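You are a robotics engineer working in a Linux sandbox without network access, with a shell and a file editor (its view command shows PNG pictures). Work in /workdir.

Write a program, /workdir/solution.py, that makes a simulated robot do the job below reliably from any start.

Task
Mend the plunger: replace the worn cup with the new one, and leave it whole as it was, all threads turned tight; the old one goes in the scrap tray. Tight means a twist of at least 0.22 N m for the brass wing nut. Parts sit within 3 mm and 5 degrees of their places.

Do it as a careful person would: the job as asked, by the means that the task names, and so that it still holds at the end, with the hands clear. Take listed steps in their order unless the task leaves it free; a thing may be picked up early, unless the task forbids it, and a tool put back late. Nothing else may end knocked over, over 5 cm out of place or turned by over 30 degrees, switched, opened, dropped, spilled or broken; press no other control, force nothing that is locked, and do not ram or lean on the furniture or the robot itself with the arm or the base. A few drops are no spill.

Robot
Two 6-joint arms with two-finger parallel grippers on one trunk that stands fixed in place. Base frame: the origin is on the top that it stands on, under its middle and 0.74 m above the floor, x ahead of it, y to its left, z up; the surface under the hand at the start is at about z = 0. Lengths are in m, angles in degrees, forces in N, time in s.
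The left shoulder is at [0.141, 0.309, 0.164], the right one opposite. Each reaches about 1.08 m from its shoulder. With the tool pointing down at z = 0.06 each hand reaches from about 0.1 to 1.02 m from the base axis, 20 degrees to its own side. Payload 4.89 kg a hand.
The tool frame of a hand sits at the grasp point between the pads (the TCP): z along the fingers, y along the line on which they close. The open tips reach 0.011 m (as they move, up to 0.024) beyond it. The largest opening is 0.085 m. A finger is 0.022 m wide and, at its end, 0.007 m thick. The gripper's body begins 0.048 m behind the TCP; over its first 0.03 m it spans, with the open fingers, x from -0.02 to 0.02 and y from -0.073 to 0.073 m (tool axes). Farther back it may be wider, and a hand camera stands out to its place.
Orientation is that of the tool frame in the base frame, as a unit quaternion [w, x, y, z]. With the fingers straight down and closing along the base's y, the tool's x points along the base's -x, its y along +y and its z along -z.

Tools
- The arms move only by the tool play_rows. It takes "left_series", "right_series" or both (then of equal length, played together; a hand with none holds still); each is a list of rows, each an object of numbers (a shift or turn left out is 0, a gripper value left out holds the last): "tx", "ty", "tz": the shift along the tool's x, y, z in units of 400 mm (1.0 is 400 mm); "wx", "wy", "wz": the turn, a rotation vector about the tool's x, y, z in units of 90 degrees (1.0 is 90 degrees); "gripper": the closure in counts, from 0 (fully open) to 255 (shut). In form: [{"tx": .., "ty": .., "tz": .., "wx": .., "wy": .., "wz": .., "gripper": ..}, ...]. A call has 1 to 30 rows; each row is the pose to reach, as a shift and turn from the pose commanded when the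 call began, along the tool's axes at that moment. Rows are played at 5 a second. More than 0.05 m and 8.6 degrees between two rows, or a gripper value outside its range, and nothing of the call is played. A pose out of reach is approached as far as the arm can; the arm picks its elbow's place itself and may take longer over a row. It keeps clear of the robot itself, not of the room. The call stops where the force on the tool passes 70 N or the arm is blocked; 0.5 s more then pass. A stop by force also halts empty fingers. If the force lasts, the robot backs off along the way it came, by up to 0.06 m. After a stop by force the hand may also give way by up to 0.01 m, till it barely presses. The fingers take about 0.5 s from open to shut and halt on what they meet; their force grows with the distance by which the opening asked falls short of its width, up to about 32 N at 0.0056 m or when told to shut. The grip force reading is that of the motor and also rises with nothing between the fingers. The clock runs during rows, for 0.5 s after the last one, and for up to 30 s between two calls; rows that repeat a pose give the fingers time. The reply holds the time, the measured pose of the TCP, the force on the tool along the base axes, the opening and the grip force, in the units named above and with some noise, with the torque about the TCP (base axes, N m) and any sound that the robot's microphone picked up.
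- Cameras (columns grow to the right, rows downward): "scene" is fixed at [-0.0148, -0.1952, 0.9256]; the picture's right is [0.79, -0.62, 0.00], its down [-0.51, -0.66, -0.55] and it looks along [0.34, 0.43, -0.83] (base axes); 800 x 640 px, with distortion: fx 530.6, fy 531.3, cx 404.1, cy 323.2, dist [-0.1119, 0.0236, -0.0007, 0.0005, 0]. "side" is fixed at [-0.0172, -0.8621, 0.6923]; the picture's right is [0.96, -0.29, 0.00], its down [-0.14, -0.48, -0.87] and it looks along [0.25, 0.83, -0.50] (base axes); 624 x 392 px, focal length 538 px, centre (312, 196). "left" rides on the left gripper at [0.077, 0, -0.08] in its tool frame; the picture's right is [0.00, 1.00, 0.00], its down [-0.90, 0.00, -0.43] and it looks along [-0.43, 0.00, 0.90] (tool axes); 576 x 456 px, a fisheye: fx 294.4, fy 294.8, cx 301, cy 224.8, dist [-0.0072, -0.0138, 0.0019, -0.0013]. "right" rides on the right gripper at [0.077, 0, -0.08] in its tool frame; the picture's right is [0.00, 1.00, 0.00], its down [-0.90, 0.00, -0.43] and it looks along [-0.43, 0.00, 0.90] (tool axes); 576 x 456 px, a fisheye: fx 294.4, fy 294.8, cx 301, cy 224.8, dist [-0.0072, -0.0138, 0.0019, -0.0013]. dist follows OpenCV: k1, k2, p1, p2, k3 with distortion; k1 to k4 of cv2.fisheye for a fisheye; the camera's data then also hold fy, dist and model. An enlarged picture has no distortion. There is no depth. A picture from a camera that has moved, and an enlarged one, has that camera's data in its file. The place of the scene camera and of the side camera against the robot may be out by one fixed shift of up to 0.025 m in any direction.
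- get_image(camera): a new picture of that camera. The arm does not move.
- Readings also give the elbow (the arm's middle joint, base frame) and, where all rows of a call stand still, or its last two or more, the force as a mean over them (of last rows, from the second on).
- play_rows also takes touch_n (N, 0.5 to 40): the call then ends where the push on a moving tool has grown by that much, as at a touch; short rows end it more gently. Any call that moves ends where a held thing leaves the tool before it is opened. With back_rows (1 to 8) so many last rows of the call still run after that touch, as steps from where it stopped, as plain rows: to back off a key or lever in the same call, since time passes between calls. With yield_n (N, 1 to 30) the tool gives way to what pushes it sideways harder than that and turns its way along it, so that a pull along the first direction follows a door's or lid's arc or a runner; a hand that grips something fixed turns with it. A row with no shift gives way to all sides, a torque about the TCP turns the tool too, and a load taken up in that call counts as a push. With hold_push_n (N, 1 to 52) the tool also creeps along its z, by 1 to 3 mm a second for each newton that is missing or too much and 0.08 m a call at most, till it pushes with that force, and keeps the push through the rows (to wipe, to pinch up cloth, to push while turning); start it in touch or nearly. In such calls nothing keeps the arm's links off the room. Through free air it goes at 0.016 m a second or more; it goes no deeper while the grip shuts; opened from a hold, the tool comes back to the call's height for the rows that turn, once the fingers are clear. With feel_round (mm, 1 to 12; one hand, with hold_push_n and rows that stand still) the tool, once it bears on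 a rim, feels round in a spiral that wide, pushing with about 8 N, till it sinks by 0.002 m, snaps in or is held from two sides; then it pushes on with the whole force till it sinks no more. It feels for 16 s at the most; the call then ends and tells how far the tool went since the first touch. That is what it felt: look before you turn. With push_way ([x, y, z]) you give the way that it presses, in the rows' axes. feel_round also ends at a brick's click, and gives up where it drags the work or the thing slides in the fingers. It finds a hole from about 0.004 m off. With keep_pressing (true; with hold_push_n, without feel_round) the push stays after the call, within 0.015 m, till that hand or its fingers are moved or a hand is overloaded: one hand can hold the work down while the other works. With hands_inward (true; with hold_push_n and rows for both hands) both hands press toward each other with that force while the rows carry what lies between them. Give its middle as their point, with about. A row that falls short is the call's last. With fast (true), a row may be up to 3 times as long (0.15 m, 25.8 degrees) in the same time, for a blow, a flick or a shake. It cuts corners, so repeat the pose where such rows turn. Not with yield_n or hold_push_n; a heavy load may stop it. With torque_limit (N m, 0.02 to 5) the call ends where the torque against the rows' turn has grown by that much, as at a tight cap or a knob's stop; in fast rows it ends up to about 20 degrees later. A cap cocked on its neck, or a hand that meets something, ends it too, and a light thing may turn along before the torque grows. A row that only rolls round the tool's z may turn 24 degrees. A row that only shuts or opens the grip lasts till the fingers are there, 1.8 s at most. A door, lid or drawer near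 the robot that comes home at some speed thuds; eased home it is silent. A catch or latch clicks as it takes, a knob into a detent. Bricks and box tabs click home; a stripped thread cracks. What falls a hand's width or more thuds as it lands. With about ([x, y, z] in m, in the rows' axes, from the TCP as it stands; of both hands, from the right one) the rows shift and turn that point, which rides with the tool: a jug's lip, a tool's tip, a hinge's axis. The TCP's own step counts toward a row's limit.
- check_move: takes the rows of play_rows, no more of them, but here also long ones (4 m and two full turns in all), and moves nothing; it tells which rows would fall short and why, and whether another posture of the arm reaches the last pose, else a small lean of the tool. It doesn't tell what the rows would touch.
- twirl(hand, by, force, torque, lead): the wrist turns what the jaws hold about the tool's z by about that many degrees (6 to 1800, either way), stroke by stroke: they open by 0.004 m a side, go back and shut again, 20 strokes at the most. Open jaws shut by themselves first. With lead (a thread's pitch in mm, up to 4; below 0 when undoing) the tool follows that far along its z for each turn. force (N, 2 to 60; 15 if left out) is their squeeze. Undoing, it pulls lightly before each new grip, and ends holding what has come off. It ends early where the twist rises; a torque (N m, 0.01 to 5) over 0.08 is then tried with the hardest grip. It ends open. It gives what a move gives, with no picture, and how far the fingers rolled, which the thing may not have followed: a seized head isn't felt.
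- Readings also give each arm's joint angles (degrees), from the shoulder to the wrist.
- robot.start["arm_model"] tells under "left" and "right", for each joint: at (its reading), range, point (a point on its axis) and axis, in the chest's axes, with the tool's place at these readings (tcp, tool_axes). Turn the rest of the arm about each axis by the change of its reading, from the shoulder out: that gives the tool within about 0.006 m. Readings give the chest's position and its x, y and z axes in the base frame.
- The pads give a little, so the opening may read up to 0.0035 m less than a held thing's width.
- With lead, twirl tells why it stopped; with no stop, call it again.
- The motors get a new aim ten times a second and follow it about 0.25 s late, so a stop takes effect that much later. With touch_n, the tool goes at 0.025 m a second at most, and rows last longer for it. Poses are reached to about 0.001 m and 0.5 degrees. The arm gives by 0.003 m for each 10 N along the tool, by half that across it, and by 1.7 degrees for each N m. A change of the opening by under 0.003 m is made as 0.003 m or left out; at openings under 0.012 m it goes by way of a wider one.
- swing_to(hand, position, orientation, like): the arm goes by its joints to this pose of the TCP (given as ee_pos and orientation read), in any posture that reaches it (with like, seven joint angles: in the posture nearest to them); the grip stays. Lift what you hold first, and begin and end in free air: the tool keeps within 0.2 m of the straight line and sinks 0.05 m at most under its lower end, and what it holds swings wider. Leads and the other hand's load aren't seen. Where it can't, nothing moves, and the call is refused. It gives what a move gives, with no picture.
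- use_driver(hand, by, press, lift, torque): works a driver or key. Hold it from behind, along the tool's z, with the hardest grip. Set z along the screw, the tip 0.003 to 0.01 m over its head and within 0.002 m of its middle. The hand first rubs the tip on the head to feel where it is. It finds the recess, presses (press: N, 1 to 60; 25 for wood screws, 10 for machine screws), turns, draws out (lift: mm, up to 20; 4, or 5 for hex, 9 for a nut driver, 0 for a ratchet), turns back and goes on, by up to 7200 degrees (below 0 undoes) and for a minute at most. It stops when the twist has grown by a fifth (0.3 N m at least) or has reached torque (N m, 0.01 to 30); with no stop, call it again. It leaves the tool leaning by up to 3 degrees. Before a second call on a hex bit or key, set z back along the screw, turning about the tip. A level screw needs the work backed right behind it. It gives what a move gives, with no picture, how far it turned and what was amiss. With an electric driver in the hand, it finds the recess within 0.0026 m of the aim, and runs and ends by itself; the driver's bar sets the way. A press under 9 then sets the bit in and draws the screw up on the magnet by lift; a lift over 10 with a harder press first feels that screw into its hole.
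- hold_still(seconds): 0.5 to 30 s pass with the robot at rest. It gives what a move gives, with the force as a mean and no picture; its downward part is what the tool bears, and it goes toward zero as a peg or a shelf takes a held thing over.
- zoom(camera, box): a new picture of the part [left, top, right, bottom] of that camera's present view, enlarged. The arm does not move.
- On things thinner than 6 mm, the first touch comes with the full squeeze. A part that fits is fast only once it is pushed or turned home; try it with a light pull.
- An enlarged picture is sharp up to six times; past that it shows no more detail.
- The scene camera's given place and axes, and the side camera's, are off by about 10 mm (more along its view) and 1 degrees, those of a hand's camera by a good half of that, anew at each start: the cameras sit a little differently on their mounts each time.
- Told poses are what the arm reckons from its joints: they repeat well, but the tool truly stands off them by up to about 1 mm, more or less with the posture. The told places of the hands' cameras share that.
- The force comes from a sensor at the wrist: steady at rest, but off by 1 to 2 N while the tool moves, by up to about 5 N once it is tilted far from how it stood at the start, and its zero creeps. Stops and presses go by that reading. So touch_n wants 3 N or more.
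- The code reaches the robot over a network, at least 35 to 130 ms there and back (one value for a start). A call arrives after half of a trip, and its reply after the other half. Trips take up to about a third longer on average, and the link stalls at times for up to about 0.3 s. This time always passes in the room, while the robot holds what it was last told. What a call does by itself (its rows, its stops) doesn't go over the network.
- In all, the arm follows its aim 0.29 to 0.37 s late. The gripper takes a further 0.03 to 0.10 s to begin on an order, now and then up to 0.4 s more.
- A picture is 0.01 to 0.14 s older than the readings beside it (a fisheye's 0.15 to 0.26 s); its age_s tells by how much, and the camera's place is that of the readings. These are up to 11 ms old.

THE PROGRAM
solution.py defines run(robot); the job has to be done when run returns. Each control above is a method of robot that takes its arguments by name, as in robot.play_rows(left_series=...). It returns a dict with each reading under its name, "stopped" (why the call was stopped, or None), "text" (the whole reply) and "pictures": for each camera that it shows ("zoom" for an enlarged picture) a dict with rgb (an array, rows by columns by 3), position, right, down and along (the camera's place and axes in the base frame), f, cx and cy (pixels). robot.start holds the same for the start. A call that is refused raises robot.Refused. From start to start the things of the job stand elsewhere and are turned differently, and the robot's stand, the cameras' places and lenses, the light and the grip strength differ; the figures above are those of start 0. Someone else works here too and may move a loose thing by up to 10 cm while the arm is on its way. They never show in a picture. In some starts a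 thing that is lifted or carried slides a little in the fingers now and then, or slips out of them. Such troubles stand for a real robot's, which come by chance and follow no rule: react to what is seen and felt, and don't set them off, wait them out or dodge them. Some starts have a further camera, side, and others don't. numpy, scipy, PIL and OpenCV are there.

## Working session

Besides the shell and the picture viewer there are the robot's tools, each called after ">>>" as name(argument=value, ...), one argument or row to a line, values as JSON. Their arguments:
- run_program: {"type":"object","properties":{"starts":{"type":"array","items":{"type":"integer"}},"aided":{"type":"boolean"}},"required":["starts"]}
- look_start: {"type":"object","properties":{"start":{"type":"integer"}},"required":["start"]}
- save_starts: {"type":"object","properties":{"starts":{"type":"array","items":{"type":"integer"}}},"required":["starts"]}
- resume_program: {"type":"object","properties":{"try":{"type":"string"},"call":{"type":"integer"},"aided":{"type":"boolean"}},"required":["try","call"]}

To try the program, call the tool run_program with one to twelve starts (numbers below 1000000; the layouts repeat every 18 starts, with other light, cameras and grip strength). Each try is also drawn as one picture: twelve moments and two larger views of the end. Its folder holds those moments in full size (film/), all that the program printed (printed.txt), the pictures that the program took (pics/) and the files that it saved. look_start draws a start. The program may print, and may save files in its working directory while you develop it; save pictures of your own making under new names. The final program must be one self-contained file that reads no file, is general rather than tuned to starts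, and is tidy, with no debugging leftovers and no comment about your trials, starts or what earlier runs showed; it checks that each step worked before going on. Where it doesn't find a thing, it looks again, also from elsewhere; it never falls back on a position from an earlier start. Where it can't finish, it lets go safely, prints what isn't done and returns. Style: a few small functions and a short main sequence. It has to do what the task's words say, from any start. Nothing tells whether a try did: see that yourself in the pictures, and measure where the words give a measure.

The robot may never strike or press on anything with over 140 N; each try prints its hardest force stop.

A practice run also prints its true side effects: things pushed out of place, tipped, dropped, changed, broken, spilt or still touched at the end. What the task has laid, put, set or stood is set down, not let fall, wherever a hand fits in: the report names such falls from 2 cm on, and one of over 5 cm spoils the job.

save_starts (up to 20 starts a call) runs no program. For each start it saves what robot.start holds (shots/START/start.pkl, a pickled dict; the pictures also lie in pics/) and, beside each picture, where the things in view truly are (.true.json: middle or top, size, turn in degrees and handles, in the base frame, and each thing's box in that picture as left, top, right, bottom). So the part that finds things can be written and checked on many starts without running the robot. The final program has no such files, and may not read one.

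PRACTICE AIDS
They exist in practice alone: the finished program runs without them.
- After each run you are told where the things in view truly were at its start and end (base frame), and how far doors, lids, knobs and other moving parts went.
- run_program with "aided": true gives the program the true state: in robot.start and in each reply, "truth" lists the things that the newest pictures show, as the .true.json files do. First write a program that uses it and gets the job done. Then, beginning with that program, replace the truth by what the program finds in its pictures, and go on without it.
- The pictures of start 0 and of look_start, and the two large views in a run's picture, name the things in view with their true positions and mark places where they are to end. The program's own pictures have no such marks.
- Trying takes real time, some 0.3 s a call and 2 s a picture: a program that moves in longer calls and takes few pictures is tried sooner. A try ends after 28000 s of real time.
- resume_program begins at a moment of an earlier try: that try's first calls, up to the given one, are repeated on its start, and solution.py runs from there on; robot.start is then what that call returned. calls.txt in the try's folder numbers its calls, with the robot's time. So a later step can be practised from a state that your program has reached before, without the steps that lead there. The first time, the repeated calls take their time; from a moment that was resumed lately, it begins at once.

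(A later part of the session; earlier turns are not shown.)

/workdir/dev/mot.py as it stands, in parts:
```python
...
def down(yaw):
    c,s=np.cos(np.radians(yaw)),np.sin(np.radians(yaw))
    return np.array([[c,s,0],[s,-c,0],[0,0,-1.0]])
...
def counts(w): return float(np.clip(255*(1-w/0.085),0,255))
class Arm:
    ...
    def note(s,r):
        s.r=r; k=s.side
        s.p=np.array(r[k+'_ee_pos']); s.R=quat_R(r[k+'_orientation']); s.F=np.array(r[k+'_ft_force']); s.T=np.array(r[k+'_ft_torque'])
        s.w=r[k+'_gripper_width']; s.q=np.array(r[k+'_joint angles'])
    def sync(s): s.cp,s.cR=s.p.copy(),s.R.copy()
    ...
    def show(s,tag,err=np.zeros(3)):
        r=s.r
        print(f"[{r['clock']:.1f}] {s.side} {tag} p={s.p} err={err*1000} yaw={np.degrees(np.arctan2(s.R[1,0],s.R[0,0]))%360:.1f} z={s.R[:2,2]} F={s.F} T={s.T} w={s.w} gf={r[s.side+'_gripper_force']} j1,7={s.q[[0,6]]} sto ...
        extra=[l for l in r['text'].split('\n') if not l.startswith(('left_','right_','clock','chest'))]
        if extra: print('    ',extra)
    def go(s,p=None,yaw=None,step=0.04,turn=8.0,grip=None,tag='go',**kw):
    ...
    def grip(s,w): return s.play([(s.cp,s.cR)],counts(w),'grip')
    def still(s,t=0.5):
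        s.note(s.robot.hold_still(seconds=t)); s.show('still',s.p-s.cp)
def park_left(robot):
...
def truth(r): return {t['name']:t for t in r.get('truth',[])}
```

View /workdir/runs/003_start4/film.png

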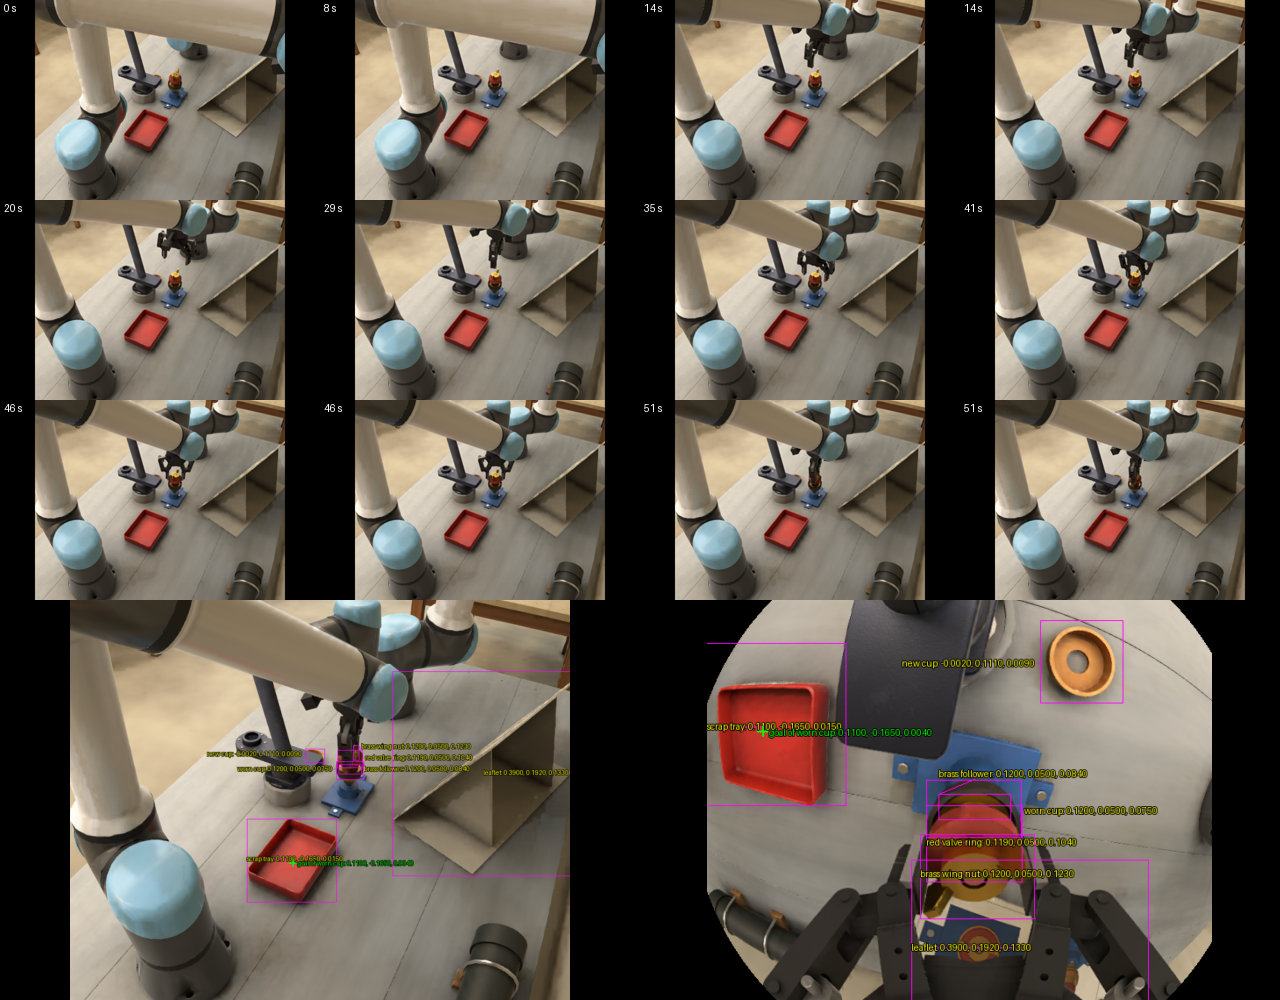

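```bash
cd /workdir; cat > dev/mont.py <<'EOF'
import sys, cv2, numpy as np
def mont(files,out,cols=3,w=None):
    ims=[cv2.imread(f) if isinstance(f,str) else f for f in files]
    w=w or ims[0].shape[1]; h=int(ims[0].shape[0]*w/ims[0].shape[1])
    res=[]
    for f,i in zip(files,ims):
        i=cv2.resize(i,(w,h),interpolation=cv2.INTER_AREA)
        if isinstance(f,str): cv2.putText(i,f.split('/')[-1][:-4],(5,15),0,0.5,(0,255,0),1)
        res.append(i)
    while len(res)%cols: res.append(np.zeros_like(res[0]))
    cv2.imwrite(out,np.vstack([np.hstack(res[i:i+cols]) for i in range(0,len(res),cols)]))
if __name__=='__main__':
    mont(sys.argv[4:],sys.argv[1],int(sys.argv[2]),int(sys.argv[3]))
EOF
cd runs/003_start4/pics; python3 /workdir/dev/mont.py /tmp/m.png 3 576 006_right.png 011_right.png 012_zoom.png 017_zoom.png 026_right.png 027_zoom.png 031_right.png 034_right.png 050_right.png; cat 012_zoom.json; echo; cat 011_right.json
```

```text
{"position": [0.0431, 0.0493, 0.28], "right": [0.0006, 1.0, -0.0008], "down": [0.9015, -0.0002, 0.4329], "along": [0.4329, -0.001, -0.9015], "f": 1063.7, "cx": 287.8, "cy": 422.7, "age_s": 0.256}
{"position": [0.0431, 0.0493, 0.28], "right": [0.0006, 1.0, -0.0008], "down": [0.9015, -0.0002, 0.4329], "along": [0.4329, -0.001, -0.9015], "f": 294.4, "cx": 301.0, "cy": 224.8, "fy": 294.8, "dist": [-0.0072, -0.0138, 0.0019, -0.0013], "model": "fisheye", "age_s": 0.249}
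```

View /tmp/m.png

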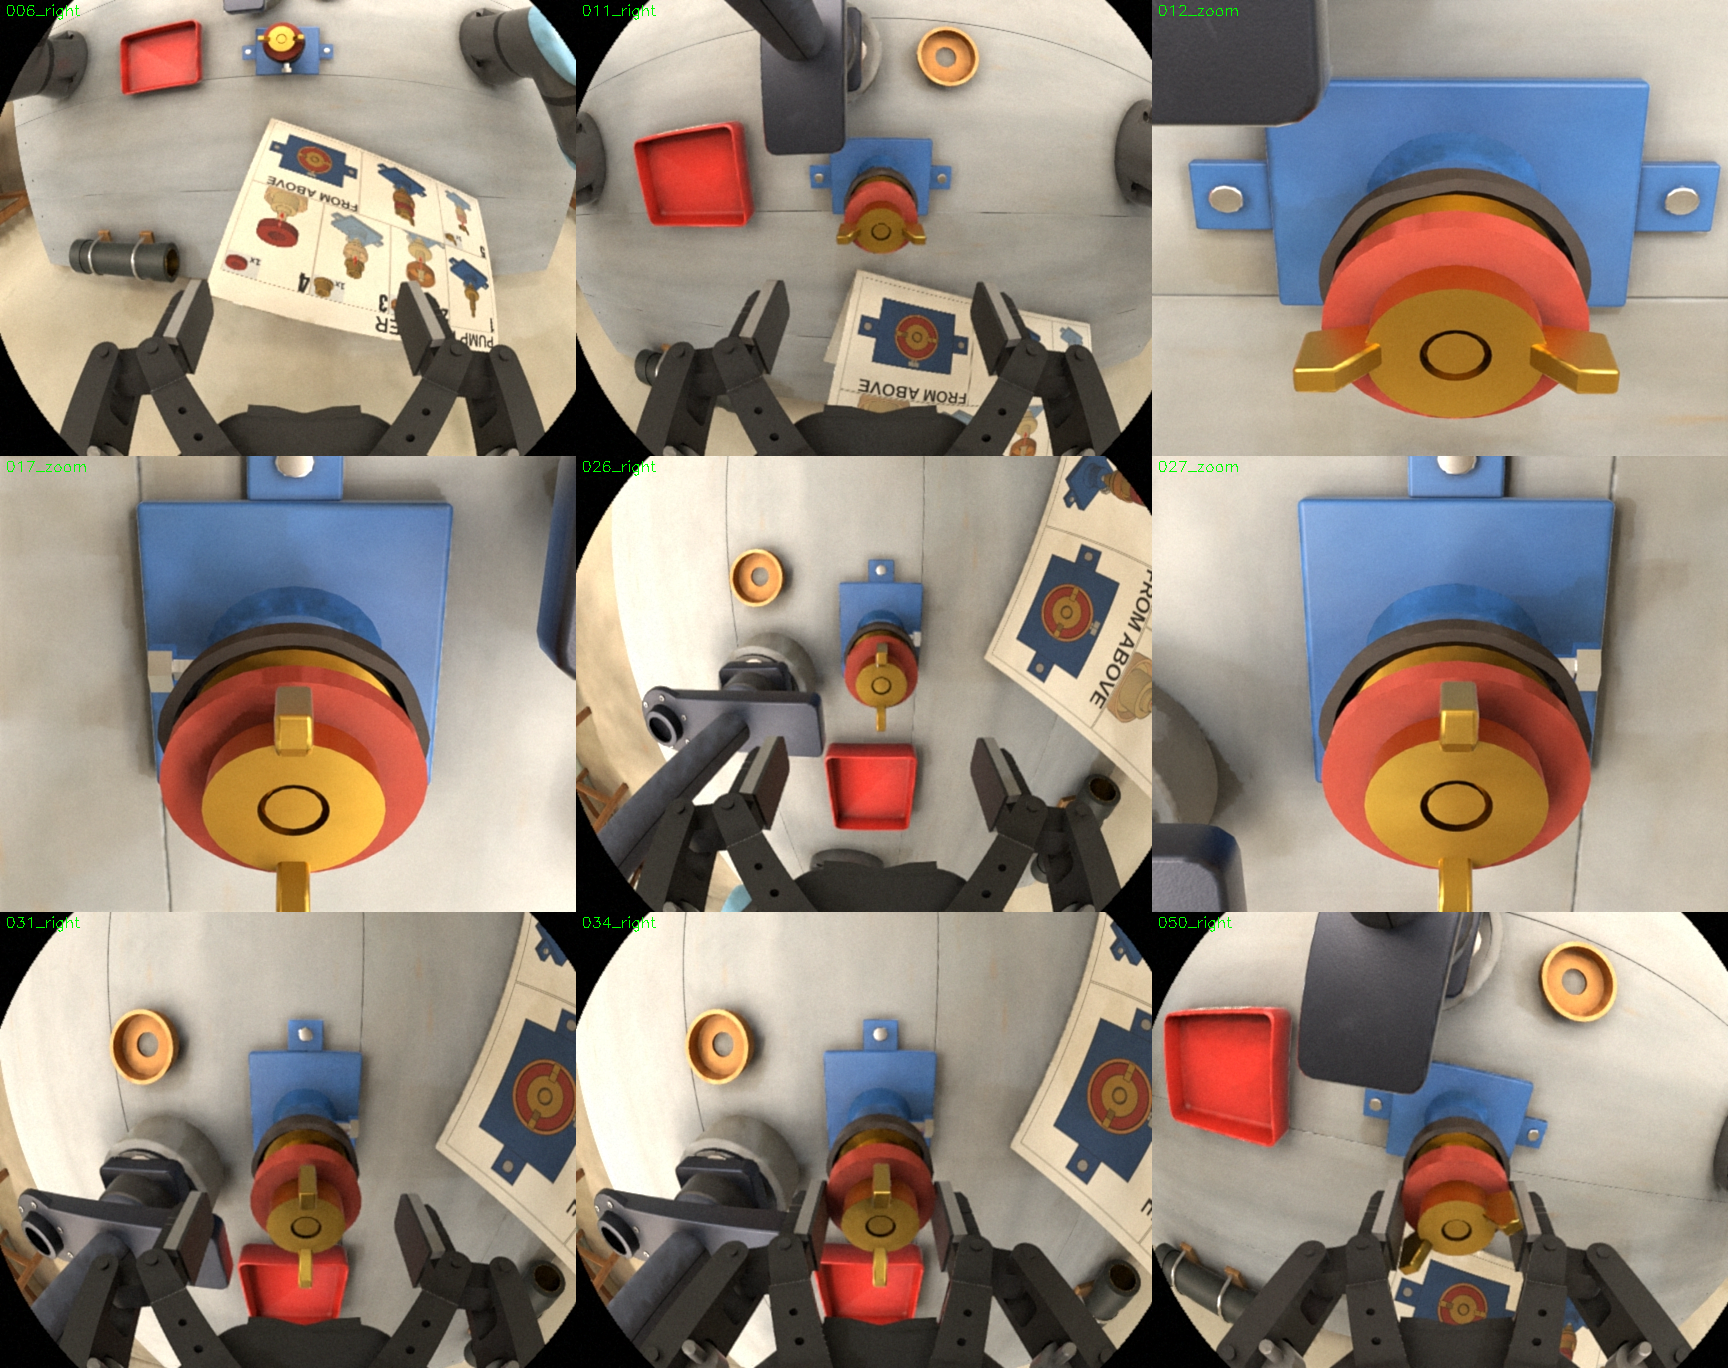

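```bash
cd /workdir; sed -i "s/if not l.startswith(('left_','right_','clock','chest'))/if not l.startswith(('left_','right_','clock','chest','right joints','left joints'))/" dev/mot.py
cat dev/mot.py > solution.py; cat >> solution.py <<'EOF'
def look(robot,names=('brass wing nut',)):
    r=robot.get_image(camera='right'); th=truth(r)
    for n in names:
        if n in th: print('   TRUTH',n,th[n]['centre'],th[n]['yaw'],th[n]['tilt'],th[n]['foot_top_z'])
def run(robot):
    th=truth(robot.start); P=np.array(th['brass wing nut']['centre'][:2])
    park_left(robot)
    A=Arm(robot,'right')
    A.go([*A.cp[:2],0.40])
    A.go([*P,0.40],180)
    A.go([*P,0.20],90)
    A.go([*P,0.1365],step=0.02); A.still()
    A.grip(0); A.still()
    look(robot)
    for k in range(8):
        A.go(None,A.yaw+1,turn=1,tag='undo')
    for k in range(4):
        A.go(None,A.yaw+5.5,turn=8,tag='undo')
    look(robot)
    for s in range(6):
        while A.yaw<269:
            A.go(None,A.yaw+30,turn=15,tag='undo')
        look(robot)
        # light pull
        z=A.cp[2]
        A.go(A.cp+[0,0,0.002],tag='pull'); A.still()
        if A.F[2]>-2.5: 
            A.go(A.cp+[0,0,0.002],tag='pull'); A.still()
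            if A.F[2]>-2.5: break
        A.go([*A.cp[:2],z+0.001])
        A.grip(0.07); A.go(None,90,turn=20); A.grip(0)
    A.go(A.cp+[0,0,0.03],step=0.005,touch_n=8)
    look(robot)
    robot.zoom(camera='right',box=[301-90,200,301+90,350])
EOF
```

```text
(no output)
```

>>> run_program(
  starts=[8],
  aided=true,
)

```text
start 8: the program ran to its end; ended at 133 s after 111 calls; force stops 0; side effects: pl nut is still touched; picture: runs/004_start8/film.png
truly, at the start (base frame, m): new cup middle [0.328, 0.009, 0.009], turned 15.0 degrees; brass follower middle [0.22, 0.1, 0.084], turned -90.0 degrees; red valve ring middle [0.22, 0.1, 0.104], turned -90.0 degrees; brass wing nut middle [0.22, 0.1, 0.123], turned -90.0 degrees; worn cup middle [0.22, 0.1, 0.075], turned -90.0 degrees; scrap top [0.21, -0.115, 0.004], turned -90.0 degrees; leaflet middle [0.547, 0.14, 0.133], turned -91.0 degrees
truly, at the end (base frame, m): new cup middle [0.328, 0.009, 0.009], turned 15.0 degrees; brass follower middle [0.22, 0.1, 0.084], turned -90.0 degrees; red valve ring middle [0.22, 0.1, 0.104], turned -90.0 degrees; brass wing nut middle [0.22, 0.1, 0.128], turned -91.0 degrees; worn cup middle [0.22, 0.1, 0.075], turned -90.0 degrees; scrap top [0.21, -0.115, 0.004], turned -90.0 degrees; scrap tray middle [0.21, -0.115, 0.015], turned -90.0 degrees; leaflet middle [0.547, 0.14, 0.133], turned -91.0 degrees
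F=[ 0.4 -0.8 -0.2] T=[ 0.1   0.09 -0.04] w=0.0319 gf=43.2 j1,7=[58.6 58.9] stop=None
[120.5] right undo p=[0.2198 0.1001 0.1425] err=[-0.2  0.1  1. ] yaw=209.9 z=[-0.0005  0.0019] F=[ 0.3 -0.9  1.9] T=[ 0.03  0.11 -0.04] w=0.0319 gf=43.8 j1,7=[58.6 28.8] stop=None
[121.7] right undo p=[0.2198 0.1    0.1426] err=[-0.2  0.   1.1] yaw=239.9 z=[-0.001   0.0017] F=[ 0.4 -0.8  2.2] T=[-0.01  0.13 -0.04] w=0.0319 gf=43.6 j1,7=[58.6 -1.3] stop=None
[122.8] right undo p=[0.2201 0.1    0.143 ] err=[0.1 0.  1.5] yaw=270.0 z=[-0.0014  0.0014] F=[ 0.6 -0.5  2.5] T=[-0.04  0.15 -0.04] w=0.0319 gf=43.5 j1,7=[ 58.6 -31.4] stop=None
   TRUTH brass wing nut [0.22, 0.1, 0.128] -91.0 0 [0.115, 0.141]
[123.8] right pull p=[0.22  0.1   0.143] err=[ 0.   0.  -0.5] yaw=270.0 z=[-0.0014  0.0014] F=[ 0.6  0.2 -2.9] T=[0.03 0.06 0.03] w=0.0319 gf=43.3 j1,7=[ 58.6 -31.4] stop=None
[124.8] right still p=[0.22  0.1   0.143] err=[ 0.   0.  -0.5] yaw=270.0 z=[-0.0014  0.0014] F=[ 1.1  0.3 -3.4] T=[-0.02  0.17  0.03] w=0.0319 gf=42.7 j1,7=[ 58.6 -31.4] stop=None
[125.8] right go p=[0.2201 0.1    0.143 ] err=[0.1 0.  0.5] yaw=270.0 z=[-0.0014  0.0014] F=[ 0.4 -0.3 -0.5] T=[-0.03  0.11  0.02] w=0.0319 gf=43.4 j1,7=[ 58.6 -31.4] stop=None
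[127.1] right grip p=[0.2201 0.1    0.143 ] err=[0.1 0.  0.5] yaw=270.0 z=[-0.0014  0.0014] F=[ 0.8 -0.1 -0.4] T=[ 0.02  0.14 -0.02] w=0.07 gf=0.0 j1,7=[ 58.6 -31.4] stop=None
[129.5] right go p=[0.2202 0.1001 0.1428] err=[0.2 0.1 0.3] yaw=110.0 z=[-0.0011 -0.0016] F=[ 0.7 -0.4 -0.4] T=[ 0.07  0.12 -0.01] w=0.07 gf=0.1 j1,7=[ 58.6 128.7] stop=None
[130.4] right go p=[0.2202 0.1001 0.1428] err=[0.2 0.1 0.3] yaw=90.2 z=[-0.0014 -0.0014] F=[ 0.7 -0.3 -0.5] T=[ 0.04  0.12 -0.01] w=0.07 gf=0.0 j1,7=[ 58.6 148.5] stop=None
[131.8] right grip p=[0.2201 0.1002 0.143 ] err=[0.1 0.2 0.5] yaw=90.2 z=[-0.0014 -0.0014] F=[ 0.7 -0.3  0.1] T=[ 0.06  0.16 -0.01] w=0.0319 gf=43.9 j1,7=[ 58.6 148.5] stop=None
[132.8] right go p=[0.2201 0.1002 0.1431] err=[  0.1   0.2 -29.4] yaw=90.2 z=[-0.0014 -0.0014] F=[ 0.4 -0.6 -0.3] T=[ 0.03  0.14 -0.01] w=0.0319 gf=43.8 j1,7=[ 58.6 148.5] stop=stopped in row 3 (right hand): the force on the tool changed by as much as was asked; the commanded pose now lies on the row's line, as far along as the tool got
     ["stopped in row 3 (right hand): the force on the tool changed by as much as was asked; the commanded pose now lies on the row's line, as far along as the tool got"]
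   TRUTH brass wing nut [0.22, 0.1, 0.128] -91.0 0 [0.115, 0.141]
```

```bash
cd /workdir; sed -E 's/ right / /; s/ j1,7=[^]]*\]//; s/ stop=None//; s/ z=\[[^]]*\]//' runs/004_start8/printed.txt | cut -c1-170 | sed -n 4,62p; grep TRUTH runs/004_start8/printed.txt
```

```text
[12.3] go p=[0.2196 0.1006 0.4005] err=[-0.4  0.6  0.5] yaw=180.0 F=[ 0.8 -0.6  0.5] T=[0.11 0.13 0.01] w=0.0851 gf=0.1
[15.5] go p=[0.22   0.1007 0.2004] err=[0.  0.7 0.4] yaw=90.0 F=[ 0.4 -0.7  0.5] T=[0.11 0.07 0.  ] w=0.0851 gf=0.0
[17.0] go p=[0.2199 0.1004 0.1368] err=[-0.1  0.4  0.3] yaw=90.2 F=[ 1.1 -0.1  0.5] T=[0.02 0.17 0.  ] w=0.0851 gf=0.3
[18.0] still p=[0.2199 0.1003 0.1369] err=[-0.1  0.3  0.4] yaw=90.1 F=[0.7 0.  0.8] T=[0.   0.12 0.  ] w=0.0851 gf=0.1
[20.1] grip p=[0.2202 0.1003 0.1372] err=[0.2 0.3 0.7] yaw=90.2 F=[-0.2 -1.1  1.6] T=[0.06 0.16 0.07] w=0.0319 gf=43.9
[21.1] still p=[0.2202 0.1002 0.1372] err=[0.2 0.2 0.7] yaw=90.2 F=[ 0.8 -0.1  0.8] T=[ 0.    0.39 -0.07] w=0.0319 gf=43.2
   TRUTH brass wing nut [0.22, 0.1, 0.123] -90.0 0 [0.11, 0.136]
[22.1] undo p=[0.2202 0.1002 0.1372] err=[0.2 0.2 0.7] yaw=91.0 F=[0.9 0.3 0.2] T=[ 0.03 -0.13 -0.11] w=0.0319 gf=43.3
[23.1] undo p=[0.2201 0.1002 0.1372] err=[0.1 0.2 0.7] yaw=91.9 F=[1.9 0.5 0.4] T=[ 0.08  0.44 -0.11] w=0.0319 gf=43.1
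[24.0] undo p=[0.2202 0.1003 0.1372] err=[0.2 0.3 0.7] yaw=92.8 F=[-0.2 -1.8  2. ] T=[0.07 0.21 0.03] w=0.0319 gf=43.5
[24.9] undo p=[0.2202 0.1003 0.1372] err=[0.2 0.3 0.7] yaw=93.7 F=[-0.5 -1.7  2.4] T=[ 0.05 -0.08 -0.02] w=0.0319 gf=43.5
[25.9] undo p=[0.2201 0.1003 0.1372] err=[0.1 0.3 0.7] yaw=94.8 F=[ 0.1 -0.2  0.8] T=[-0.01 -0.18 -0.08] w=0.0319 gf=43.4
[26.8] undo p=[0.2201 0.1003 0.1372] err=[0.1 0.3 0.7] yaw=95.9 F=[1.9 0.9 0.5] T=[ 0.1   0.14 -0.08] w=0.0319 gf=43.4
[27.8] undo p=[0.2201 0.1003 0.1372] err=[0.1 0.3 0.7] yaw=96.8 F=[ 0.  -0.9  1.9] T=[-0.07  0.21  0.05] w=0.0319 gf=43.2
[28.7] undo p=[0.2201 0.1003 0.1372] err=[0.1 0.3 0.7] yaw=97.9 F=[ 0.  -1.6  1.5] T=[ 0.1  -0.1  -0.03] w=0.0319 gf=43.5
[29.7] undo p=[0.2201 0.1003 0.1372] err=[0.1 0.3 0.7] yaw=103.2 F=[1.  0.4 0.3] T=[-0.01  0.26 -0.04] w=0.0319 gf=42.9
[30.6] undo p=[0.2201 0.1003 0.1372] err=[0.1 0.3 0.7] yaw=109.0 F=[1.3 0.5 0.7] T=[ 0.15  0.13 -0.05] w=0.0319 gf=43.4
[31.6] undo p=[0.2201 0.1003 0.1373] err=[0.1 0.3 0.8] yaw=114.4 F=[ 0.7 -0.6  0.5] T=[ 0.18  0.05 -0.04] w=0.0319 gf=43.2
[32.5] undo p=[0.2201 0.1003 0.1373] err=[0.1 0.3 0.8] yaw=119.8 F=[ 0.1 -1.3  0.8] T=[ 0.2   0.03 -0.03] w=0.0319 gf=43.3
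   TRUTH brass wing nut [0.22, 0.1, 0.123] -60.0 0 [0.11, 0.136]
[33.9] undo p=[0.22   0.1001 0.1374] err=[0.  0.1 0.9] yaw=149.7 F=[-0.5 -2.2  3.3] T=[-0.03  0.19 -0.04] w=0.0319 gf=43.0
[35.0] undo p=[0.22   0.1001 0.1376] err=[0.  0.1 1.1] yaw=179.8 F=[ 0.  -1.4  1.2] T=[ 0.06  0.1  -0.04] w=0.0319 gf=43.5
[36.2] undo p=[0.22   0.1    0.1377] err=[0.  0.  1.2] yaw=209.9 F=[0.7 0.8 1.5] T=[-0.04  0.21 -0.03] w=0.0319 gf=43.1
[37.3] undo p=[0.2201 0.1    0.1378] err=[0.1 0.  1.3] yaw=240.0 F=[ 0.3 -0.4  3.7] T=[-0.15 -0.04 -0.03] w=0.0319 gf=42.9
[38.5] undo p=[0.22   0.1002 0.1378] err=[0.  0.2 1.3] yaw=270.0 F=[ 0.7 -0.2  3.7] T=[-0.03  0.33 -0.04] w=0.0319 gf=42.6
   TRUTH brass wing nut [0.22, 0.1, 0.124] 90.0 0 [0.111, 0.137]
[39.5] pull p=[0.22   0.1002 0.1378] err=[ 0.   0.2 -0.7] yaw=270.0 F=[ 1.7  1.  -2.5] T=[ 0.04  0.35 -0.03] w=0.0319 gf=43.7
[40.5] still p=[0.22   0.1002 0.1378] err=[ 0.   0.2 -0.7] yaw=270.0 F=[ 0.  -0.1 -1.4] T=[-0.01  0.31  0.03] w=0.0319 gf=43.2
[41.4] pull p=[0.22   0.1002 0.1378] err=[ 0.   0.2 -2.7] yaw=270.0 F=[ 0.7  1.8 -8.9] T=[-0.01  0.08  0.04] w=0.0319 gf=43.2
[42.5] still p=[0.22   0.1002 0.1378] err=[ 0.   0.2 -2.7] yaw=270.0 F=[ 1.8  0.7 -9.4] T=[-0.11  0.14 -0.03] w=0.0319 gf=43.0
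[43.4] go p=[0.22   0.1002 0.1378] err=[0.  0.2 0.3] yaw=270.0 F=[ 1.  -0.4  0. ] T=[-0.03  0.4  -0.04] w=0.0319 gf=43.4
[44.5] grip p=[0.22   0.1002 0.1378] err=[0.  0.2 0.3] yaw=270.0 F=[ 0.7  0.1 -0.1] T=[-0.01  0.12 -0.01] w=0.07 gf=0.0
[47.1] go p=[0.2201 0.1003 0.1376] err=[0.1 0.3 0.1] yaw=108.2 F=[ 0.8  0.1 -0.1] T=[0.   0.12 0.  ] w=0.07 gf=0.1
[48.1] go p=[0.2201 0.1003 0.1375] err=[0.1 0.3 0. ] yaw=89.8 F=[ 0.9  0.2 -0.1] T=[-0.02  0.13  0.  ] w=0.07 gf=0.1
[50.1] grip p=[0.2201 0.1002 0.138 ] err=[0.1 0.2 0.5] yaw=89.8 F=[ 1.6  1.1 -0.3] T=[-0.06 -0.1  -0.02] w=0.0319 gf=43.1
[51.3] undo p=[0.2201 0.1003 0.1381] err=[0.1 0.3 0.6] yaw=119.7 F=[ 0.1 -1.1  2.2] T=[-0.03  0.17 -0.04] w=0.0319 gf=43.4
[52.6] undo p=[0.22   0.1003 0.1383] err=[0.  0.3 0.8] yaw=149.7 F=[-0.1 -1.5  1.4] T=[ 0.16  0.06 -0.04] w=0.0319 gf=43.3
[53.8] undo p=[0.22   0.1    0.1384] err=[0.  0.  0.9] yaw=179.9 F=[-0.3 -1.7  3.3] T=[ 0.07  0.1  -0.04] w=0.0319 gf=43.3
[54.9] undo p=[0.22   0.1    0.1385] err=[0. 0. 1.] yaw=209.7 F=[-0.1 -2.8  5. ] T=[ 0.25  0.28 -0.04] w=0.0319 gf=43.5
[56.0] undo p=[0.22   0.0999 0.1387] err=[ 0.  -0.1  1.2] yaw=239.9 F=[ 0.3 -0.6  3.1] T=[-0.08  0.   -0.04] w=0.0319 gf=43.1
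[57.2] undo p=[0.2199 0.0999 0.1388] err=[-0.1 -0.1  1.3] yaw=270.1 F=[ 0.4 -0.9  3.2] T=[ 0.1   0.29 -0.05] w=0.0319 gf=43.5
   TRUTH brass wing nut [0.22, 0.1, 0.125] -90.0 0 [0.112, 0.138]
[58.2] pull p=[0.2199 0.0999 0.1388] err=[-0.1 -0.1 -0.7] yaw=270.1 F=[ 1.6  0.3 -3.2] T=[ 0.14  0.31 -0.05] w=0.0319 gf=42.9
[59.2] still p=[0.22   0.0999 0.1388] err=[ 0.  -0.1 -0.7] yaw=270.0 F=[ 1.  -0.6 -3.1] T=[ 0.14  0.36 -0.04] w=0.0319 gf=42.9
[60.2] go p=[0.22   0.0999 0.1388] err=[ 0.  -0.1  0.3] yaw=270.0 F=[ 1.6 -0.1 -2.5] T=[ 0.09 -0.01 -0.03] w=0.0319 gf=43.4
[61.3] grip p=[0.22   0.0999 0.1388] err=[ 0.  -0.1  0.3] yaw=270.0 F=[ 0.4 -0.3 -0.2] T=[ 0.05  0.06 -0.01] w=0.07 gf=0.2
[63.7] go p=[0.2201 0.1    0.1385] err=[0.1 0.  0. ] yaw=110.1 F=[ 1.   0.1 -0.6] T=[-0.01  0.16  0.  ] w=0.07 gf=0.1
[64.7] go p=[0.2201 0.1    0.1385] err=[0.1 0.  0. ] yaw=90.0 F=[ 0.7 -0.3  0. ] T=[ 0.05  0.12 -0.01] w=0.07 gf=0.1
[66.7] grip p=[0.22   0.1001 0.1391] err=[0.  0.1 0.6] yaw=90.0 F=[ 1.9  0.6 -0.2] T=[ 0.04 -0.01 -0.03] w=0.0319 gf=43.0
[67.9] undo p=[0.2199 0.1001 0.1393] err=[-0.1  0.1  0.8] yaw=120.0 F=[ 0.6 -0.9  1.4] T=[-0.02  0.26 -0.05] w=0.0319 gf=43.3
[69.2] undo p=[0.2199 0.1001 0.1394] err=[-0.1  0.1  0.9] yaw=150.0 F=[ 0.3 -0.7  0.5] T=[ 0.17  0.04 -0.05] w=0.0319 gf=42.6
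[70.3] undo p=[0.2199 0.1001 0.1396] err=[-0.1  0.1  1.1] yaw=180.0 F=[ 0.1 -1.7  3.3] T=[ 0.09  0.1  -0.06] w=0.0319 gf=43.3
[71.5] undo p=[0.22   0.1001 0.1396] err=[0.  0.1 1.1] yaw=210.0 F=[ 1.2 -0.8  3.6] T=[-0.14  0.25 -0.05] w=0.0319 gf=42.6
[72.6] undo p=[0.22   0.1001 0.1397] err=[0.  0.1 1.2] yaw=240.1 F=[ 0.5 -0.6  2.3] T=[ 0.07  0.15 -0.04] w=0.0319 gf=42.7
[73.8] undo p=[0.22   0.1001 0.1399] err=[0.  0.1 1.4] yaw=270.0 F=[ 0.6 -0.4  2.9] T=[ 0.05  0.17 -0.04] w=0.0319 gf=43.1
   TRUTH brass wing nut [0.22, 0.1, 0.126] 90.0 0 [0.113, 0.139]
[74.8] pull p=[0.22   0.1001 0.1399] err=[ 0.   0.1 -0.6] yaw=270.0 F=[ 0.8  0.6 -3.6] T=[0.02 0.09 0.03] w=0.0319 gf=43.1
[75.8] still p=[0.22   0.1001 0.1399] err=[ 0.   0.1 -0.6] yaw=270.0 F=[ 0.9  0.4 -3.9] T=[-0.02  0.12  0.03] w=0.0319 gf=43.4
[76.8] go p=[0.22   0.1001 0.1399] err=[0.  0.1 0.4] yaw=270.0 F=[ 0.8 -0.3 -1.3] T=[-0.01  0.17  0.03] w=0.0319 gf=42.1
   TRUTH brass wing nut [0.22, 0.1, 0.123] -90.0 0 [0.11, 0.136]
   TRUTH brass wing nut [0.22, 0.1, 0.123] -60.0 0 [0.11, 0.136]
   TRUTH brass wing nut [0.22, 0.1, 0.124] 90.0 0 [0.111, 0.137]
   TRUTH brass wing nut [0.22, 0.1, 0.125] -90.0 0 [0.112, 0.138]
   TRUTH brass wing nut [0.22, 0.1, 0.126] 90.0 0 [0.113, 0.139]
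   TRUTH brass wing nut [0.22, 0.1, 0.126] -90.0 0 [0.113, 0.139]
   TRUTH brass wing nut [0.22, 0.1, 0.127] 89.0 0 [0.114, 0.14]
   TRUTH brass wing nut [0.22, 0.1, 0.128] -91.0 0 [0.115, 0.141]
   TRUTH brass wing nut [0.22, 0.1, 0.128] -91.0 0 [0.115, 0.141]
```

```bash
cd /workdir; tail -4 runs/004_start8/calls.txt
cat >> dev/mot.py <<'EOF'
def look(robot,names=('brass wing nut',)):
    r=robot.get_image(camera='right'); th=truth(r)
    for n in names:
        if n in th: print('   TRUTH',n,th[n]['centre'],th[n]['yaw'],th[n]['tilt'],th[n]['foot_top_z'])
    return th
def roll(A,by,dz=0.0,per=22.5,tag='roll',**kw):
    n=int(np.ceil(abs(by)/per))
    rows=[dict(wz=-by*k/n/90,tz=-dz*k/n/0.4) for k in range(1,n+1)]
    y=A.yaw
    r=A.robot.play_rows(right_series=rows,**kw); A.note(r)
    A.cp=A.cp+[0,0,dz]; A.cR=down(y+by); err=A.p-A.cp
    if r['stopped']: A.sync()
    A.show(tag,err); return r
def zm(robot,v=250,h=75):
    return robot.zoom(camera='right',box=[int(301-h*1.26),v-h,int(301+h*1.26),v+h])
EOF
cat dev/mot.py > solution.py; cat >> solution.py <<'EOF'
def run(robot):
    A=Arm(robot,'right'); P=np.array([0.22,0.1])
    A.cR=down(90); A.cp=np.array([*P,0.1431])
    for s in range(14):
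        try: roll(A,180,0.0009)
        except robot.Refused as e:
            print('refused',e); roll(A,180)
        z=A.p[2]
        A.go([*P,z+0.003],tag='pull')
        if A.p[2]>z+0.002: break
        A.go([*P,z-0.0003],grip=counts(0.07)); roll(A,-180); A.grip(0)
    look(robot)
    A.go([*P,0.2],step=0.01); look(robot); zm(robot,280)
    spots={'brass wing nut':[0.22,0.24],'red valve ring':[0.14,0.2],'brass follower':[0.30,0.2]}
    def put(name,zt):
        A.go([*spots[name],0.2]); A.go([*spots[name],zt+0.012]); A.go([*spots[name],zt-0.01],step=0.004,touch_n=3,tag='touch')
        A.still(); A.grip(0.075); A.go([*spots[name],0.10]); look(robot,[name]); zm(robot,215); A.go([*spots[name],0.2]); A.go([*P,0.2]); look(robot); zm(robot,205)
    put('brass wing nut',0.027)
    A.go([*P,0.12],step=0.02); A.grip(0); look(robot,['red valve ring']); A.go([*P,0.2],step=0.01); look(robot,['red valve ring']); zm(robot,280)
    put('red valve ring',0.022)
    A.grip(0.06); A.go([*P,0.1085],step=0.02); A.grip(0); look(robot,['brass follower']); A.go([*P,0.2],step=0.01); look(robot,['brass follower','worn cup']); zm(robot,260)
    put('brass follower',0.0385)
    A.grip(0.085); A.go([*P,0.0875],step=0.02); A.grip(0); look(robot,['worn cup']); A.go([*P,0.2],step=0.01); look(robot,['worn cup']); zm(robot,280)
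    spots['worn cup']=[0.21,-0.115]
    put('worn cup',0.0255)
    for c in ('scene','side'):
        cam=robot.get_image(camera=c)['pictures'][c]; d=np.array([*P,0.09])-cam['position']
        u=cam['cx']+cam['f']*(d@cam['right'])/(d@cam['along']); v=cam['cy']+cam['f']*(d@cam['down'])/(d@cam['along'])
        robot.zoom(camera=c,box=[int(u-60),int(v-60),int(u+60),int(v+50)])
EOF
```

```text
108 131.8 s play_rows
109 132.8 s play_rows
110 132.9 s get_image
111 132.9 s zoom
```

>>> resume_program(
  try="004_start8",
  call=108,
  aided=true,
)

```text
start 8: the program ran to its end; ended at 260 s after 108 calls; force stops 0; side effects: none; picture: runs/005_start8/film.png
truly, at the start (base frame, m): new cup middle [0.328, 0.009, 0.009], turned 15.0 degrees; brass follower middle [0.22, 0.1, 0.084], turned -90.0 degrees; red valve ring middle [0.22, 0.1, 0.104], turned -90.0 degrees; brass wing nut middle [0.22, 0.1, 0.123], turned -90.0 degrees; worn cup middle [0.22, 0.1, 0.075], turned -90.0 degrees; scrap top [0.21, -0.115, 0.004], turned -90.0 degrees; leaflet middle [0.547, 0.14, 0.133], turned -91.0 degrees
truly, at the end (base frame, m): new cup middle [0.328, 0.009, 0.009], turned 15.0 degrees; brass follower middle [0.3, 0.2, 0.014], turned -90.0 degrees; red valve ring middle [0.14, 0.2, 0.006], turned -90.0 degrees; brass wing nut middle [0.219, 0.241, 0.013], turned 73.0 degrees; worn cup middle [0.212, -0.115, 0.013], turned -90.0 degrees; scrap top [0.21, -0.115, 0.004], turned -90.0 degrees; scrap tray middle [0.21, -0.115, 0.015], turned -90.0 degrees; leaflet middle [0.547, 0.14, 0.133], turned -91.0 degrees
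 0.4 0.2] yaw=269.8 z=[-0.0028  0.    ] F=[0.6 0.3 0.7] T=[-0.02  0.09  0.  ] w=0.0851 gf=0.0 j1,7=[ 58.5 -31.4] stop=None
[244.1] right grip p=[0.2203 0.1004 0.0879] err=[0.3 0.4 0.4] yaw=269.8 z=[-0.0042  0.0014] F=[0.6 0.4 0.4] T=[-0.05  0.09  0.  ] w=0.0563 gf=43.8 j1,7=[ 58.5 -31.4] stop=None
   TRUTH worn cup [0.22, 0.1, 0.075] -90.0 0 [0.066, 0.083]
[247.3] right go p=[0.2206 0.0999 0.2002] err=[ 0.6 -0.1  0.2] yaw=269.8 z=[-0.0042  0.0014] F=[ 0.7  0.5 -1. ] T=[-0.07  0.11 -0.01] w=0.0563 gf=44.0 j1,7=[ 58.5 -31.5] stop=None
   TRUTH worn cup [0.221, 0.1, 0.187] -90.0 0 [0.179, 0.196]
[249.3] right go p=[ 0.2103 -0.1143  0.1999] err=[ 0.3  0.7 -0.1] yaw=269.8 z=[-0.0042  0.0014] F=[ 0.4  0.3 -0.1] T=[-0.05  0.07 -0.01] w=0.0563 gf=43.0 j1,7=[ 40.5 -49.4] stop=None
[251.1] right go p=[ 0.21   -0.1154  0.038 ] err=[ 0.  -0.4  0.5] yaw=269.8 z=[-0.0042  0.0014] F=[0.4 0.1 0.3] T=[0.   0.06 0.  ] w=0.0563 gf=43.8 j1,7=[ 40.4 -49.5] stop=None
[252.7] right touch p=[ 0.2106 -0.1148  0.0255] err=[ 0.6  0.2 10. ] yaw=269.8 z=[-0.0057  0.0028] F=[1.1 0.1 1.1] T=[ 0.03  0.16 -0.01] w=0.0563 gf=43.5 j1,7=[ 40.4 -49.5] stop=stopped in row 6 (right hand): the force on the tool changed by as much as was asked; the commanded pose now lies on the row's line, as far along as the tool got
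     ["stopped in row 6 (right hand): the force on the tool changed by as much as was asked; the commanded pose now lies on the row's line, as far along as the tool got"]
[253.8] right still p=[ 0.2105 -0.1149  0.0255] err=[-0.1 -0.1  0. ] yaw=269.8 z=[-0.0042  0.0014] F=[0.9 0.1 0.1] T=[0.   0.15 0.  ] w=0.0563 gf=43.7 j1,7=[ 40.4 -49.5] stop=None
[254.9] right grip p=[ 0.2105 -0.1149  0.0254] err=[-0.1 -0.1 -0.1] yaw=269.8 z=[-0.0042  0.0014] F=[ 0.3 -0.4  0.1] T=[0.07 0.05 0.  ] w=0.0753 gf=0.1 j1,7=[ 40.4 -49.5] stop=None
[256.2] right go p=[ 0.2092 -0.1148  0.1003] err=[-0.8  0.2  0.3] yaw=269.8 z=[ 0.0042 -0.0042] F=[ 0.4  0.5 -0.3] T=[-0.06  0.08 -0.03] w=0.0753 gf=0.0 j1,7=[ 40.9 -49. ] stop=None
   TRUTH worn cup [0.212, -0.115, 0.013] -90.0 0 [0.004, 0.021]
[257.6] right go p=[ 0.2092 -0.115   0.1998] err=[-0.8  0.  -0.2] yaw=269.8 z=[0.0071 0.0014] F=[ 0.7  0.2 -0.6] T=[-0.01  0.13 -0.01] w=0.0753 gf=0.1 j1,7=[ 40.9 -49. ] stop=None
[259.6] right go p=[0.2183 0.1005 0.1995] err=[-1.7  0.5 -0.5] yaw=269.8 z=[ 0.0056 -0.0057] F=[ 0.4 -0.2  0. ] T=[0.04 0.06 0.  ] w=0.0753 gf=0.1 j1,7=[ 59.  -30.9] stop=None
   TRUTH brass wing nut [0.219, 0.241, 0.013] 73.0 0 [0.0, 0.026]
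```

```bash
cd /workdir; cat > dev/pp.sh <<'EOF'
sed -E 's/ right / /; s/ j1,7=[^]]*\]//; s/ stop=None//; s/stop=stopped in row/STOP/; s/ +/ /g' $1 | grep -v '^ \["stopped' | cut -c1-${2:-170}
EOF
bash dev/pp.sh runs/005_start8/printed.txt | grep -E "TRUTH|pull|touch|refus|grip|still" | sed -n 1,70p; cd runs/005_start8/pics; ls *.png | tr '\n' ' '; python3 /workdir/dev/mont.py /tmp/m.png 4 480 $(ls *zoom.png)
```

```text
[135.1] pull p=[0.2198 0.1 0.1437] err=[-0.2 0. -3. ] yaw=270.2 z=[0.0014 0.0014] F=[ 1.1 1.2 -9. ] T=[ 0.03 0.06 -0.02] w=0.0319 gf=44.0
[140.4] grip p=[0.2201 0.1005 0.1434] err=[0.1 0.5 0. ] yaw=89.8 z=[ 0.0028 -0. ] F=[0.4 0.4 0.3] T=[-0.07 0.12 0. ] w=0.0319 gf=43.8
[143.7] pull p=[0.2201 0.1 0.1444] err=[ 0.1 0. -3. ] yaw=269.8 z=[-0.0042 0.0014] F=[ 2. 1.4 -9.1] T=[ 0. 0.15 -0.02] w=0.0319 gf=43.6
[148.8] grip p=[0.22 0.1004 0.1446] err=[0. 0.4 0.5] yaw=90.1 z=[ 0.0014 -0.0042] F=[ 0.6 -0.3 1.1] T=[ 0.04 0.1 -0.01] w=0.0319 gf=43.7
[152.1] pull p=[0.2202 0.1002 0.1452] err=[ 0.2 0.2 -3. ] yaw=269.8 z=[-0.0028 0. ] F=[ 1. 1.4 -8.7] T=[ 0.02 0.04 -0.01] w=0.0319 gf=44.1
[158.1] grip p=[0.2201 0.1004 0.1448] err=[ 0.1 0.4 -0.1] yaw=89.8 z=[0. 0.] F=[ 0.2 0.2 -0.5] T=[-0.01 0.06 -0.01] w=0.0319 gf=43.5
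[161.4] pull p=[0.22 0.0997 0.1456] err=[ 0. -0.3 -2.9] yaw=270.0 z=[0. 0.0028] F=[ 1.5 1.6 -8.8] T=[-0.01 0.1 -0.02] w=0.0319 gf=43.3
[167.4] grip p=[0.2201 0.1001 0.1449] err=[ 0.1 0.1 -0.3] yaw=89.9 z=[-0.0028 -0.0028] F=[0.8 0.2 0.5] T=[-0.01 0.12 -0.02] w=0.0319 gf=43.0
[170.7] pull p=[0.2201 0.1003 0.1456] err=[ 0.1 0.3 -3. ] yaw=269.9 z=[ 0.0042 -0.0014] F=[ 0.6 1.2 -9. ] T=[ 0.04 -0.05 -0.01] w=0.0319 gf=42.8
[176.0] grip p=[0.2202 0.1005 0.1457] err=[0.2 0.5 0.4] yaw=89.8 z=[-0.0028 0. ] F=[ 0.7 -0.2 0.3] T=[ 0.03 0.1 -0.02] w=0.0319 gf=43.2
[179.3] pull p=[0.22 0.0996 0.1464] err=[ 0. -0.4 -3. ] yaw=270.1 z=[0.0014 0.0014] F=[ 1.1 2. -8.7] T=[-0.06 0.06 -0.02] w=0.0319 gf=43.0
[184.7] grip p=[0.2199 0.1001 0.1457] err=[-0.1 0.1 -0.4] yaw=89.8 z=[-0.0028 -0.0028] F=[0.8 0. 0.4] T=[ 0.06 0.09 -0.02] w=0.0319 gf=43.5
[187.9] pull p=[0.2201 0.1 0.1495] err=[ 0.1 0. -0.4] yaw=269.9 z=[-0.0028 0. ] F=[ 0.6 0.1 -1.1] T=[-0.01 0.1 -0.02] w=0.0319 gf=44.2
 TRUTH brass wing nut [0.22, 0.1, 0.137] 88.0 0 [0.124, 0.15]
 TRUTH brass wing nut [0.22, 0.1, 0.188] 88.0 0 [0.175, 0.201]
[195.6] touch p=[0.2198 0.2407 0.0378] err=[-0.2 0.7 20.8] yaw=269.9 z=[-0.0028 0. ] F=[ 0.4 -0.7 1. ] T=[0.12 0.06 0. ] w=0.0 gf=32.1 STOP 10 (right hand): the force on 
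[196.7] still p=[0.2198 0.2407 0.0378] err=[0. 0. 0.] yaw=269.9 z=[-0.0028 0. ] F=[0.6 0.2 0.6] T=[-0.01 0.07 0. ] w=0.0 gf=31.1
[198.0] grip p=[0.2197 0.2406 0.0376] err=[-0.1 -0.1 -0.2] yaw=269.9 z=[-0.0028 0. ] F=[ 1.3 0.1 -0.1] T=[ 0.01 0.2 -0.01] w=0.0756 gf=0.0
 TRUTH brass wing nut [0.219, 0.241, 0.013] 73.0 0 [0.0, 0.026]
 TRUTH brass wing nut [0.219, 0.241, 0.013] 73.0 0 [0.0, 0.026]
[206.0] grip p=[0.2196 0.0996 0.1201] err=[-0.4 -0.4 0.1] yaw=269.8 z=[ 0.0071 -0.0043] F=[0.8 0.3 0.2] T=[-0.03 0.11 -0.01] w=0.0501 gf=43.9
 TRUTH red valve ring [0.22, 0.1, 0.104] -90.0 0 [0.098, 0.11]
 TRUTH red valve ring [0.219, 0.1, 0.184] -90.0 0 [0.178, 0.19]
[213.7] touch p=[0.1401 0.1996 0.022 ] err=[ 0.1 -0.4 10. ] yaw=269.8 z=[ 0.0057 -0.0028] F=[ 0.2 -0.1 0.6] T=[-0.01 0.06 0.01] w=0.0501 gf=43.8 STOP 6 (right hand): the 
[214.7] still p=[0.1401 0.1997 0.022 ] err=[0. 0.1 0. ] yaw=269.8 z=[ 0.0057 -0.0028] F=[0.5 0. 0.4] T=[0.02 0.08 0.01] w=0.0501 gf=43.7
[215.9] grip p=[0.1401 0.1997 0.022 ] err=[0. 0.1 0. ] yaw=269.8 z=[ 0.0057 -0.0028] F=[0.1 0.2 0.3] T=[-0.01 0.02 0.01] w=0.0756 gf=0.0
 TRUTH red valve ring [0.14, 0.2, 0.006] -90.0 0 [0.0, 0.012]
 TRUTH brass wing nut [0.219, 0.241, 0.013] 73.0 0 [0.0, 0.026]
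[221.2] grip p=[0.2198 0.0996 0.1991] err=[-0.2 -0.4 -0.9] yaw=269.8 z=[0. 0.0057] F=[ 0.1 0.3 -0.2] T=[-0.03 0.02 -0.01] w=0.0596 gf=0.1
[224.8] grip p=[0.2197 0.0997 0.1082] err=[-0.3 -0.3 -0.3] yaw=269.9 z=[0. 0.0028] F=[-0.4 0.1 -0.1] T=[ 0. -0.04 0. ] w=0.0339 gf=43.5
 TRUTH brass follower [0.22, 0.1, 0.084] -90.0 0 [0.07, 0.098]
 TRUTH brass follower [0.22, 0.1, 0.176] -90.0 0 [0.162, 0.19]
 TRUTH worn cup [0.22, 0.1, 0.075] -90.0 0 [0.066, 0.083]
[232.5] touch p=[0.2995 0.2001 0.0381] err=[-0.5 0.1 9.6] yaw=269.9 z=[0. 0.0028] F=[ 0.1 -0.1 -1.5] T=[0.03 0.03 0.01] w=0.0339 gf=44.0 STOP 6 (right hand): the force on
[233.6] still p=[0.2996 0.2001 0.0381] err=[0.1 0. 0. ] yaw=269.9 z=[0. 0.0028] F=[-0.3 0.1 -0.3] T=[-0.04 -0.02 0. ] w=0.0339 gf=43.1
[234.9] grip p=[0.2996 0.2001 0.0381] err=[0.1 0. 0. ] yaw=269.9 z=[0. 0.0028] F=[0. 0.6 0.1] T=[-0.08 0.01 0. ] w=0.0753 gf=0.0
 TRUTH brass follower [0.3, 0.2, 0.014] -90.0 0 [0.0, 0.028]
 TRUTH brass wing nut [0.219, 0.241, 0.013] 73.0 0 [0.0, 0.026]
[240.3] grip p=[0.2207 0.1 0.1998] err=[ 0.7 0. -0.2] yaw=269.8 z=[-0.0042 0.0014] F=[0.6 0.4 0.2] T=[-0.04 0.11 -0.02] w=0.0851 gf=0.1
[244.1] grip p=[0.2203 0.1004 0.0879] err=[0.3 0.4 0.4] yaw=269.8 z=[-0.0042 0.0014] F=[0.6 0.4 0.4] T=[-0.05 0.09 0. ] w=0.0563 gf=43.8
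 TRUTH worn cup [0.22, 0.1, 0.075] -90.0 0 [0.066, 0.083]
 TRUTH worn cup [0.221, 0.1, 0.187] -90.0 0 [0.179, 0.196]
[252.7] touch p=[ 0.2106 -0.1148 0.0255] err=[ 0.6 0.2 10. ] yaw=269.8 z=[-0.0057 0.0028] F=[1.1 0.1 1.1] T=[ 0.03 0.16 -0.01] w=0.0563 gf=43.5 STOP 6 (right hand): the f
[253.8] still p=[ 0.2105 -0.1149 0.0255] err=[-0.1 -0.1 0. ] yaw=269.8 z=[-0.0042 0.0014] F=[0.9 0.1 0.1] T=[0. 0.15 0. ] w=0.0563 gf=43.7
[254.9] grip p=[ 0.2105 -0.1149 0.0254] err=[-0.1 -0.1 -0.1] yaw=269.8 z=[-0.0042 0.0014] F=[ 0.3 -0.4 0.1] T=[0.07 0.05 0. ] w=0.0753 gf=0.1
 TRUTH worn cup [0.212, -0.115, 0.013] -90.0 0 [0.004, 0.021]
 TRUTH brass wing nut [0.219, 0.241, 0.013] 73.0 0 [0.0, 0.026]
169_right.png 172_right.png 173_zoom.png 180_right.png 181_zoom.png 185_right.png 186_zoom.png 189_right.png 191_right.png 192_zoom.png 200_right.png 201_zoom.png 204_right.png 205_zoom.png 210_right.png 212_right.png 213_zoom.png 220_right.png 221_zoom.png 225_right.png 226_zoom.png 230_right.png 232_right.png 233_zoom.png 241_right.png 242_zoom.png 245_right.png 246_zoom.png 247_scene.png 248_zoom.png 249_side.png 250_zoom.png 
```

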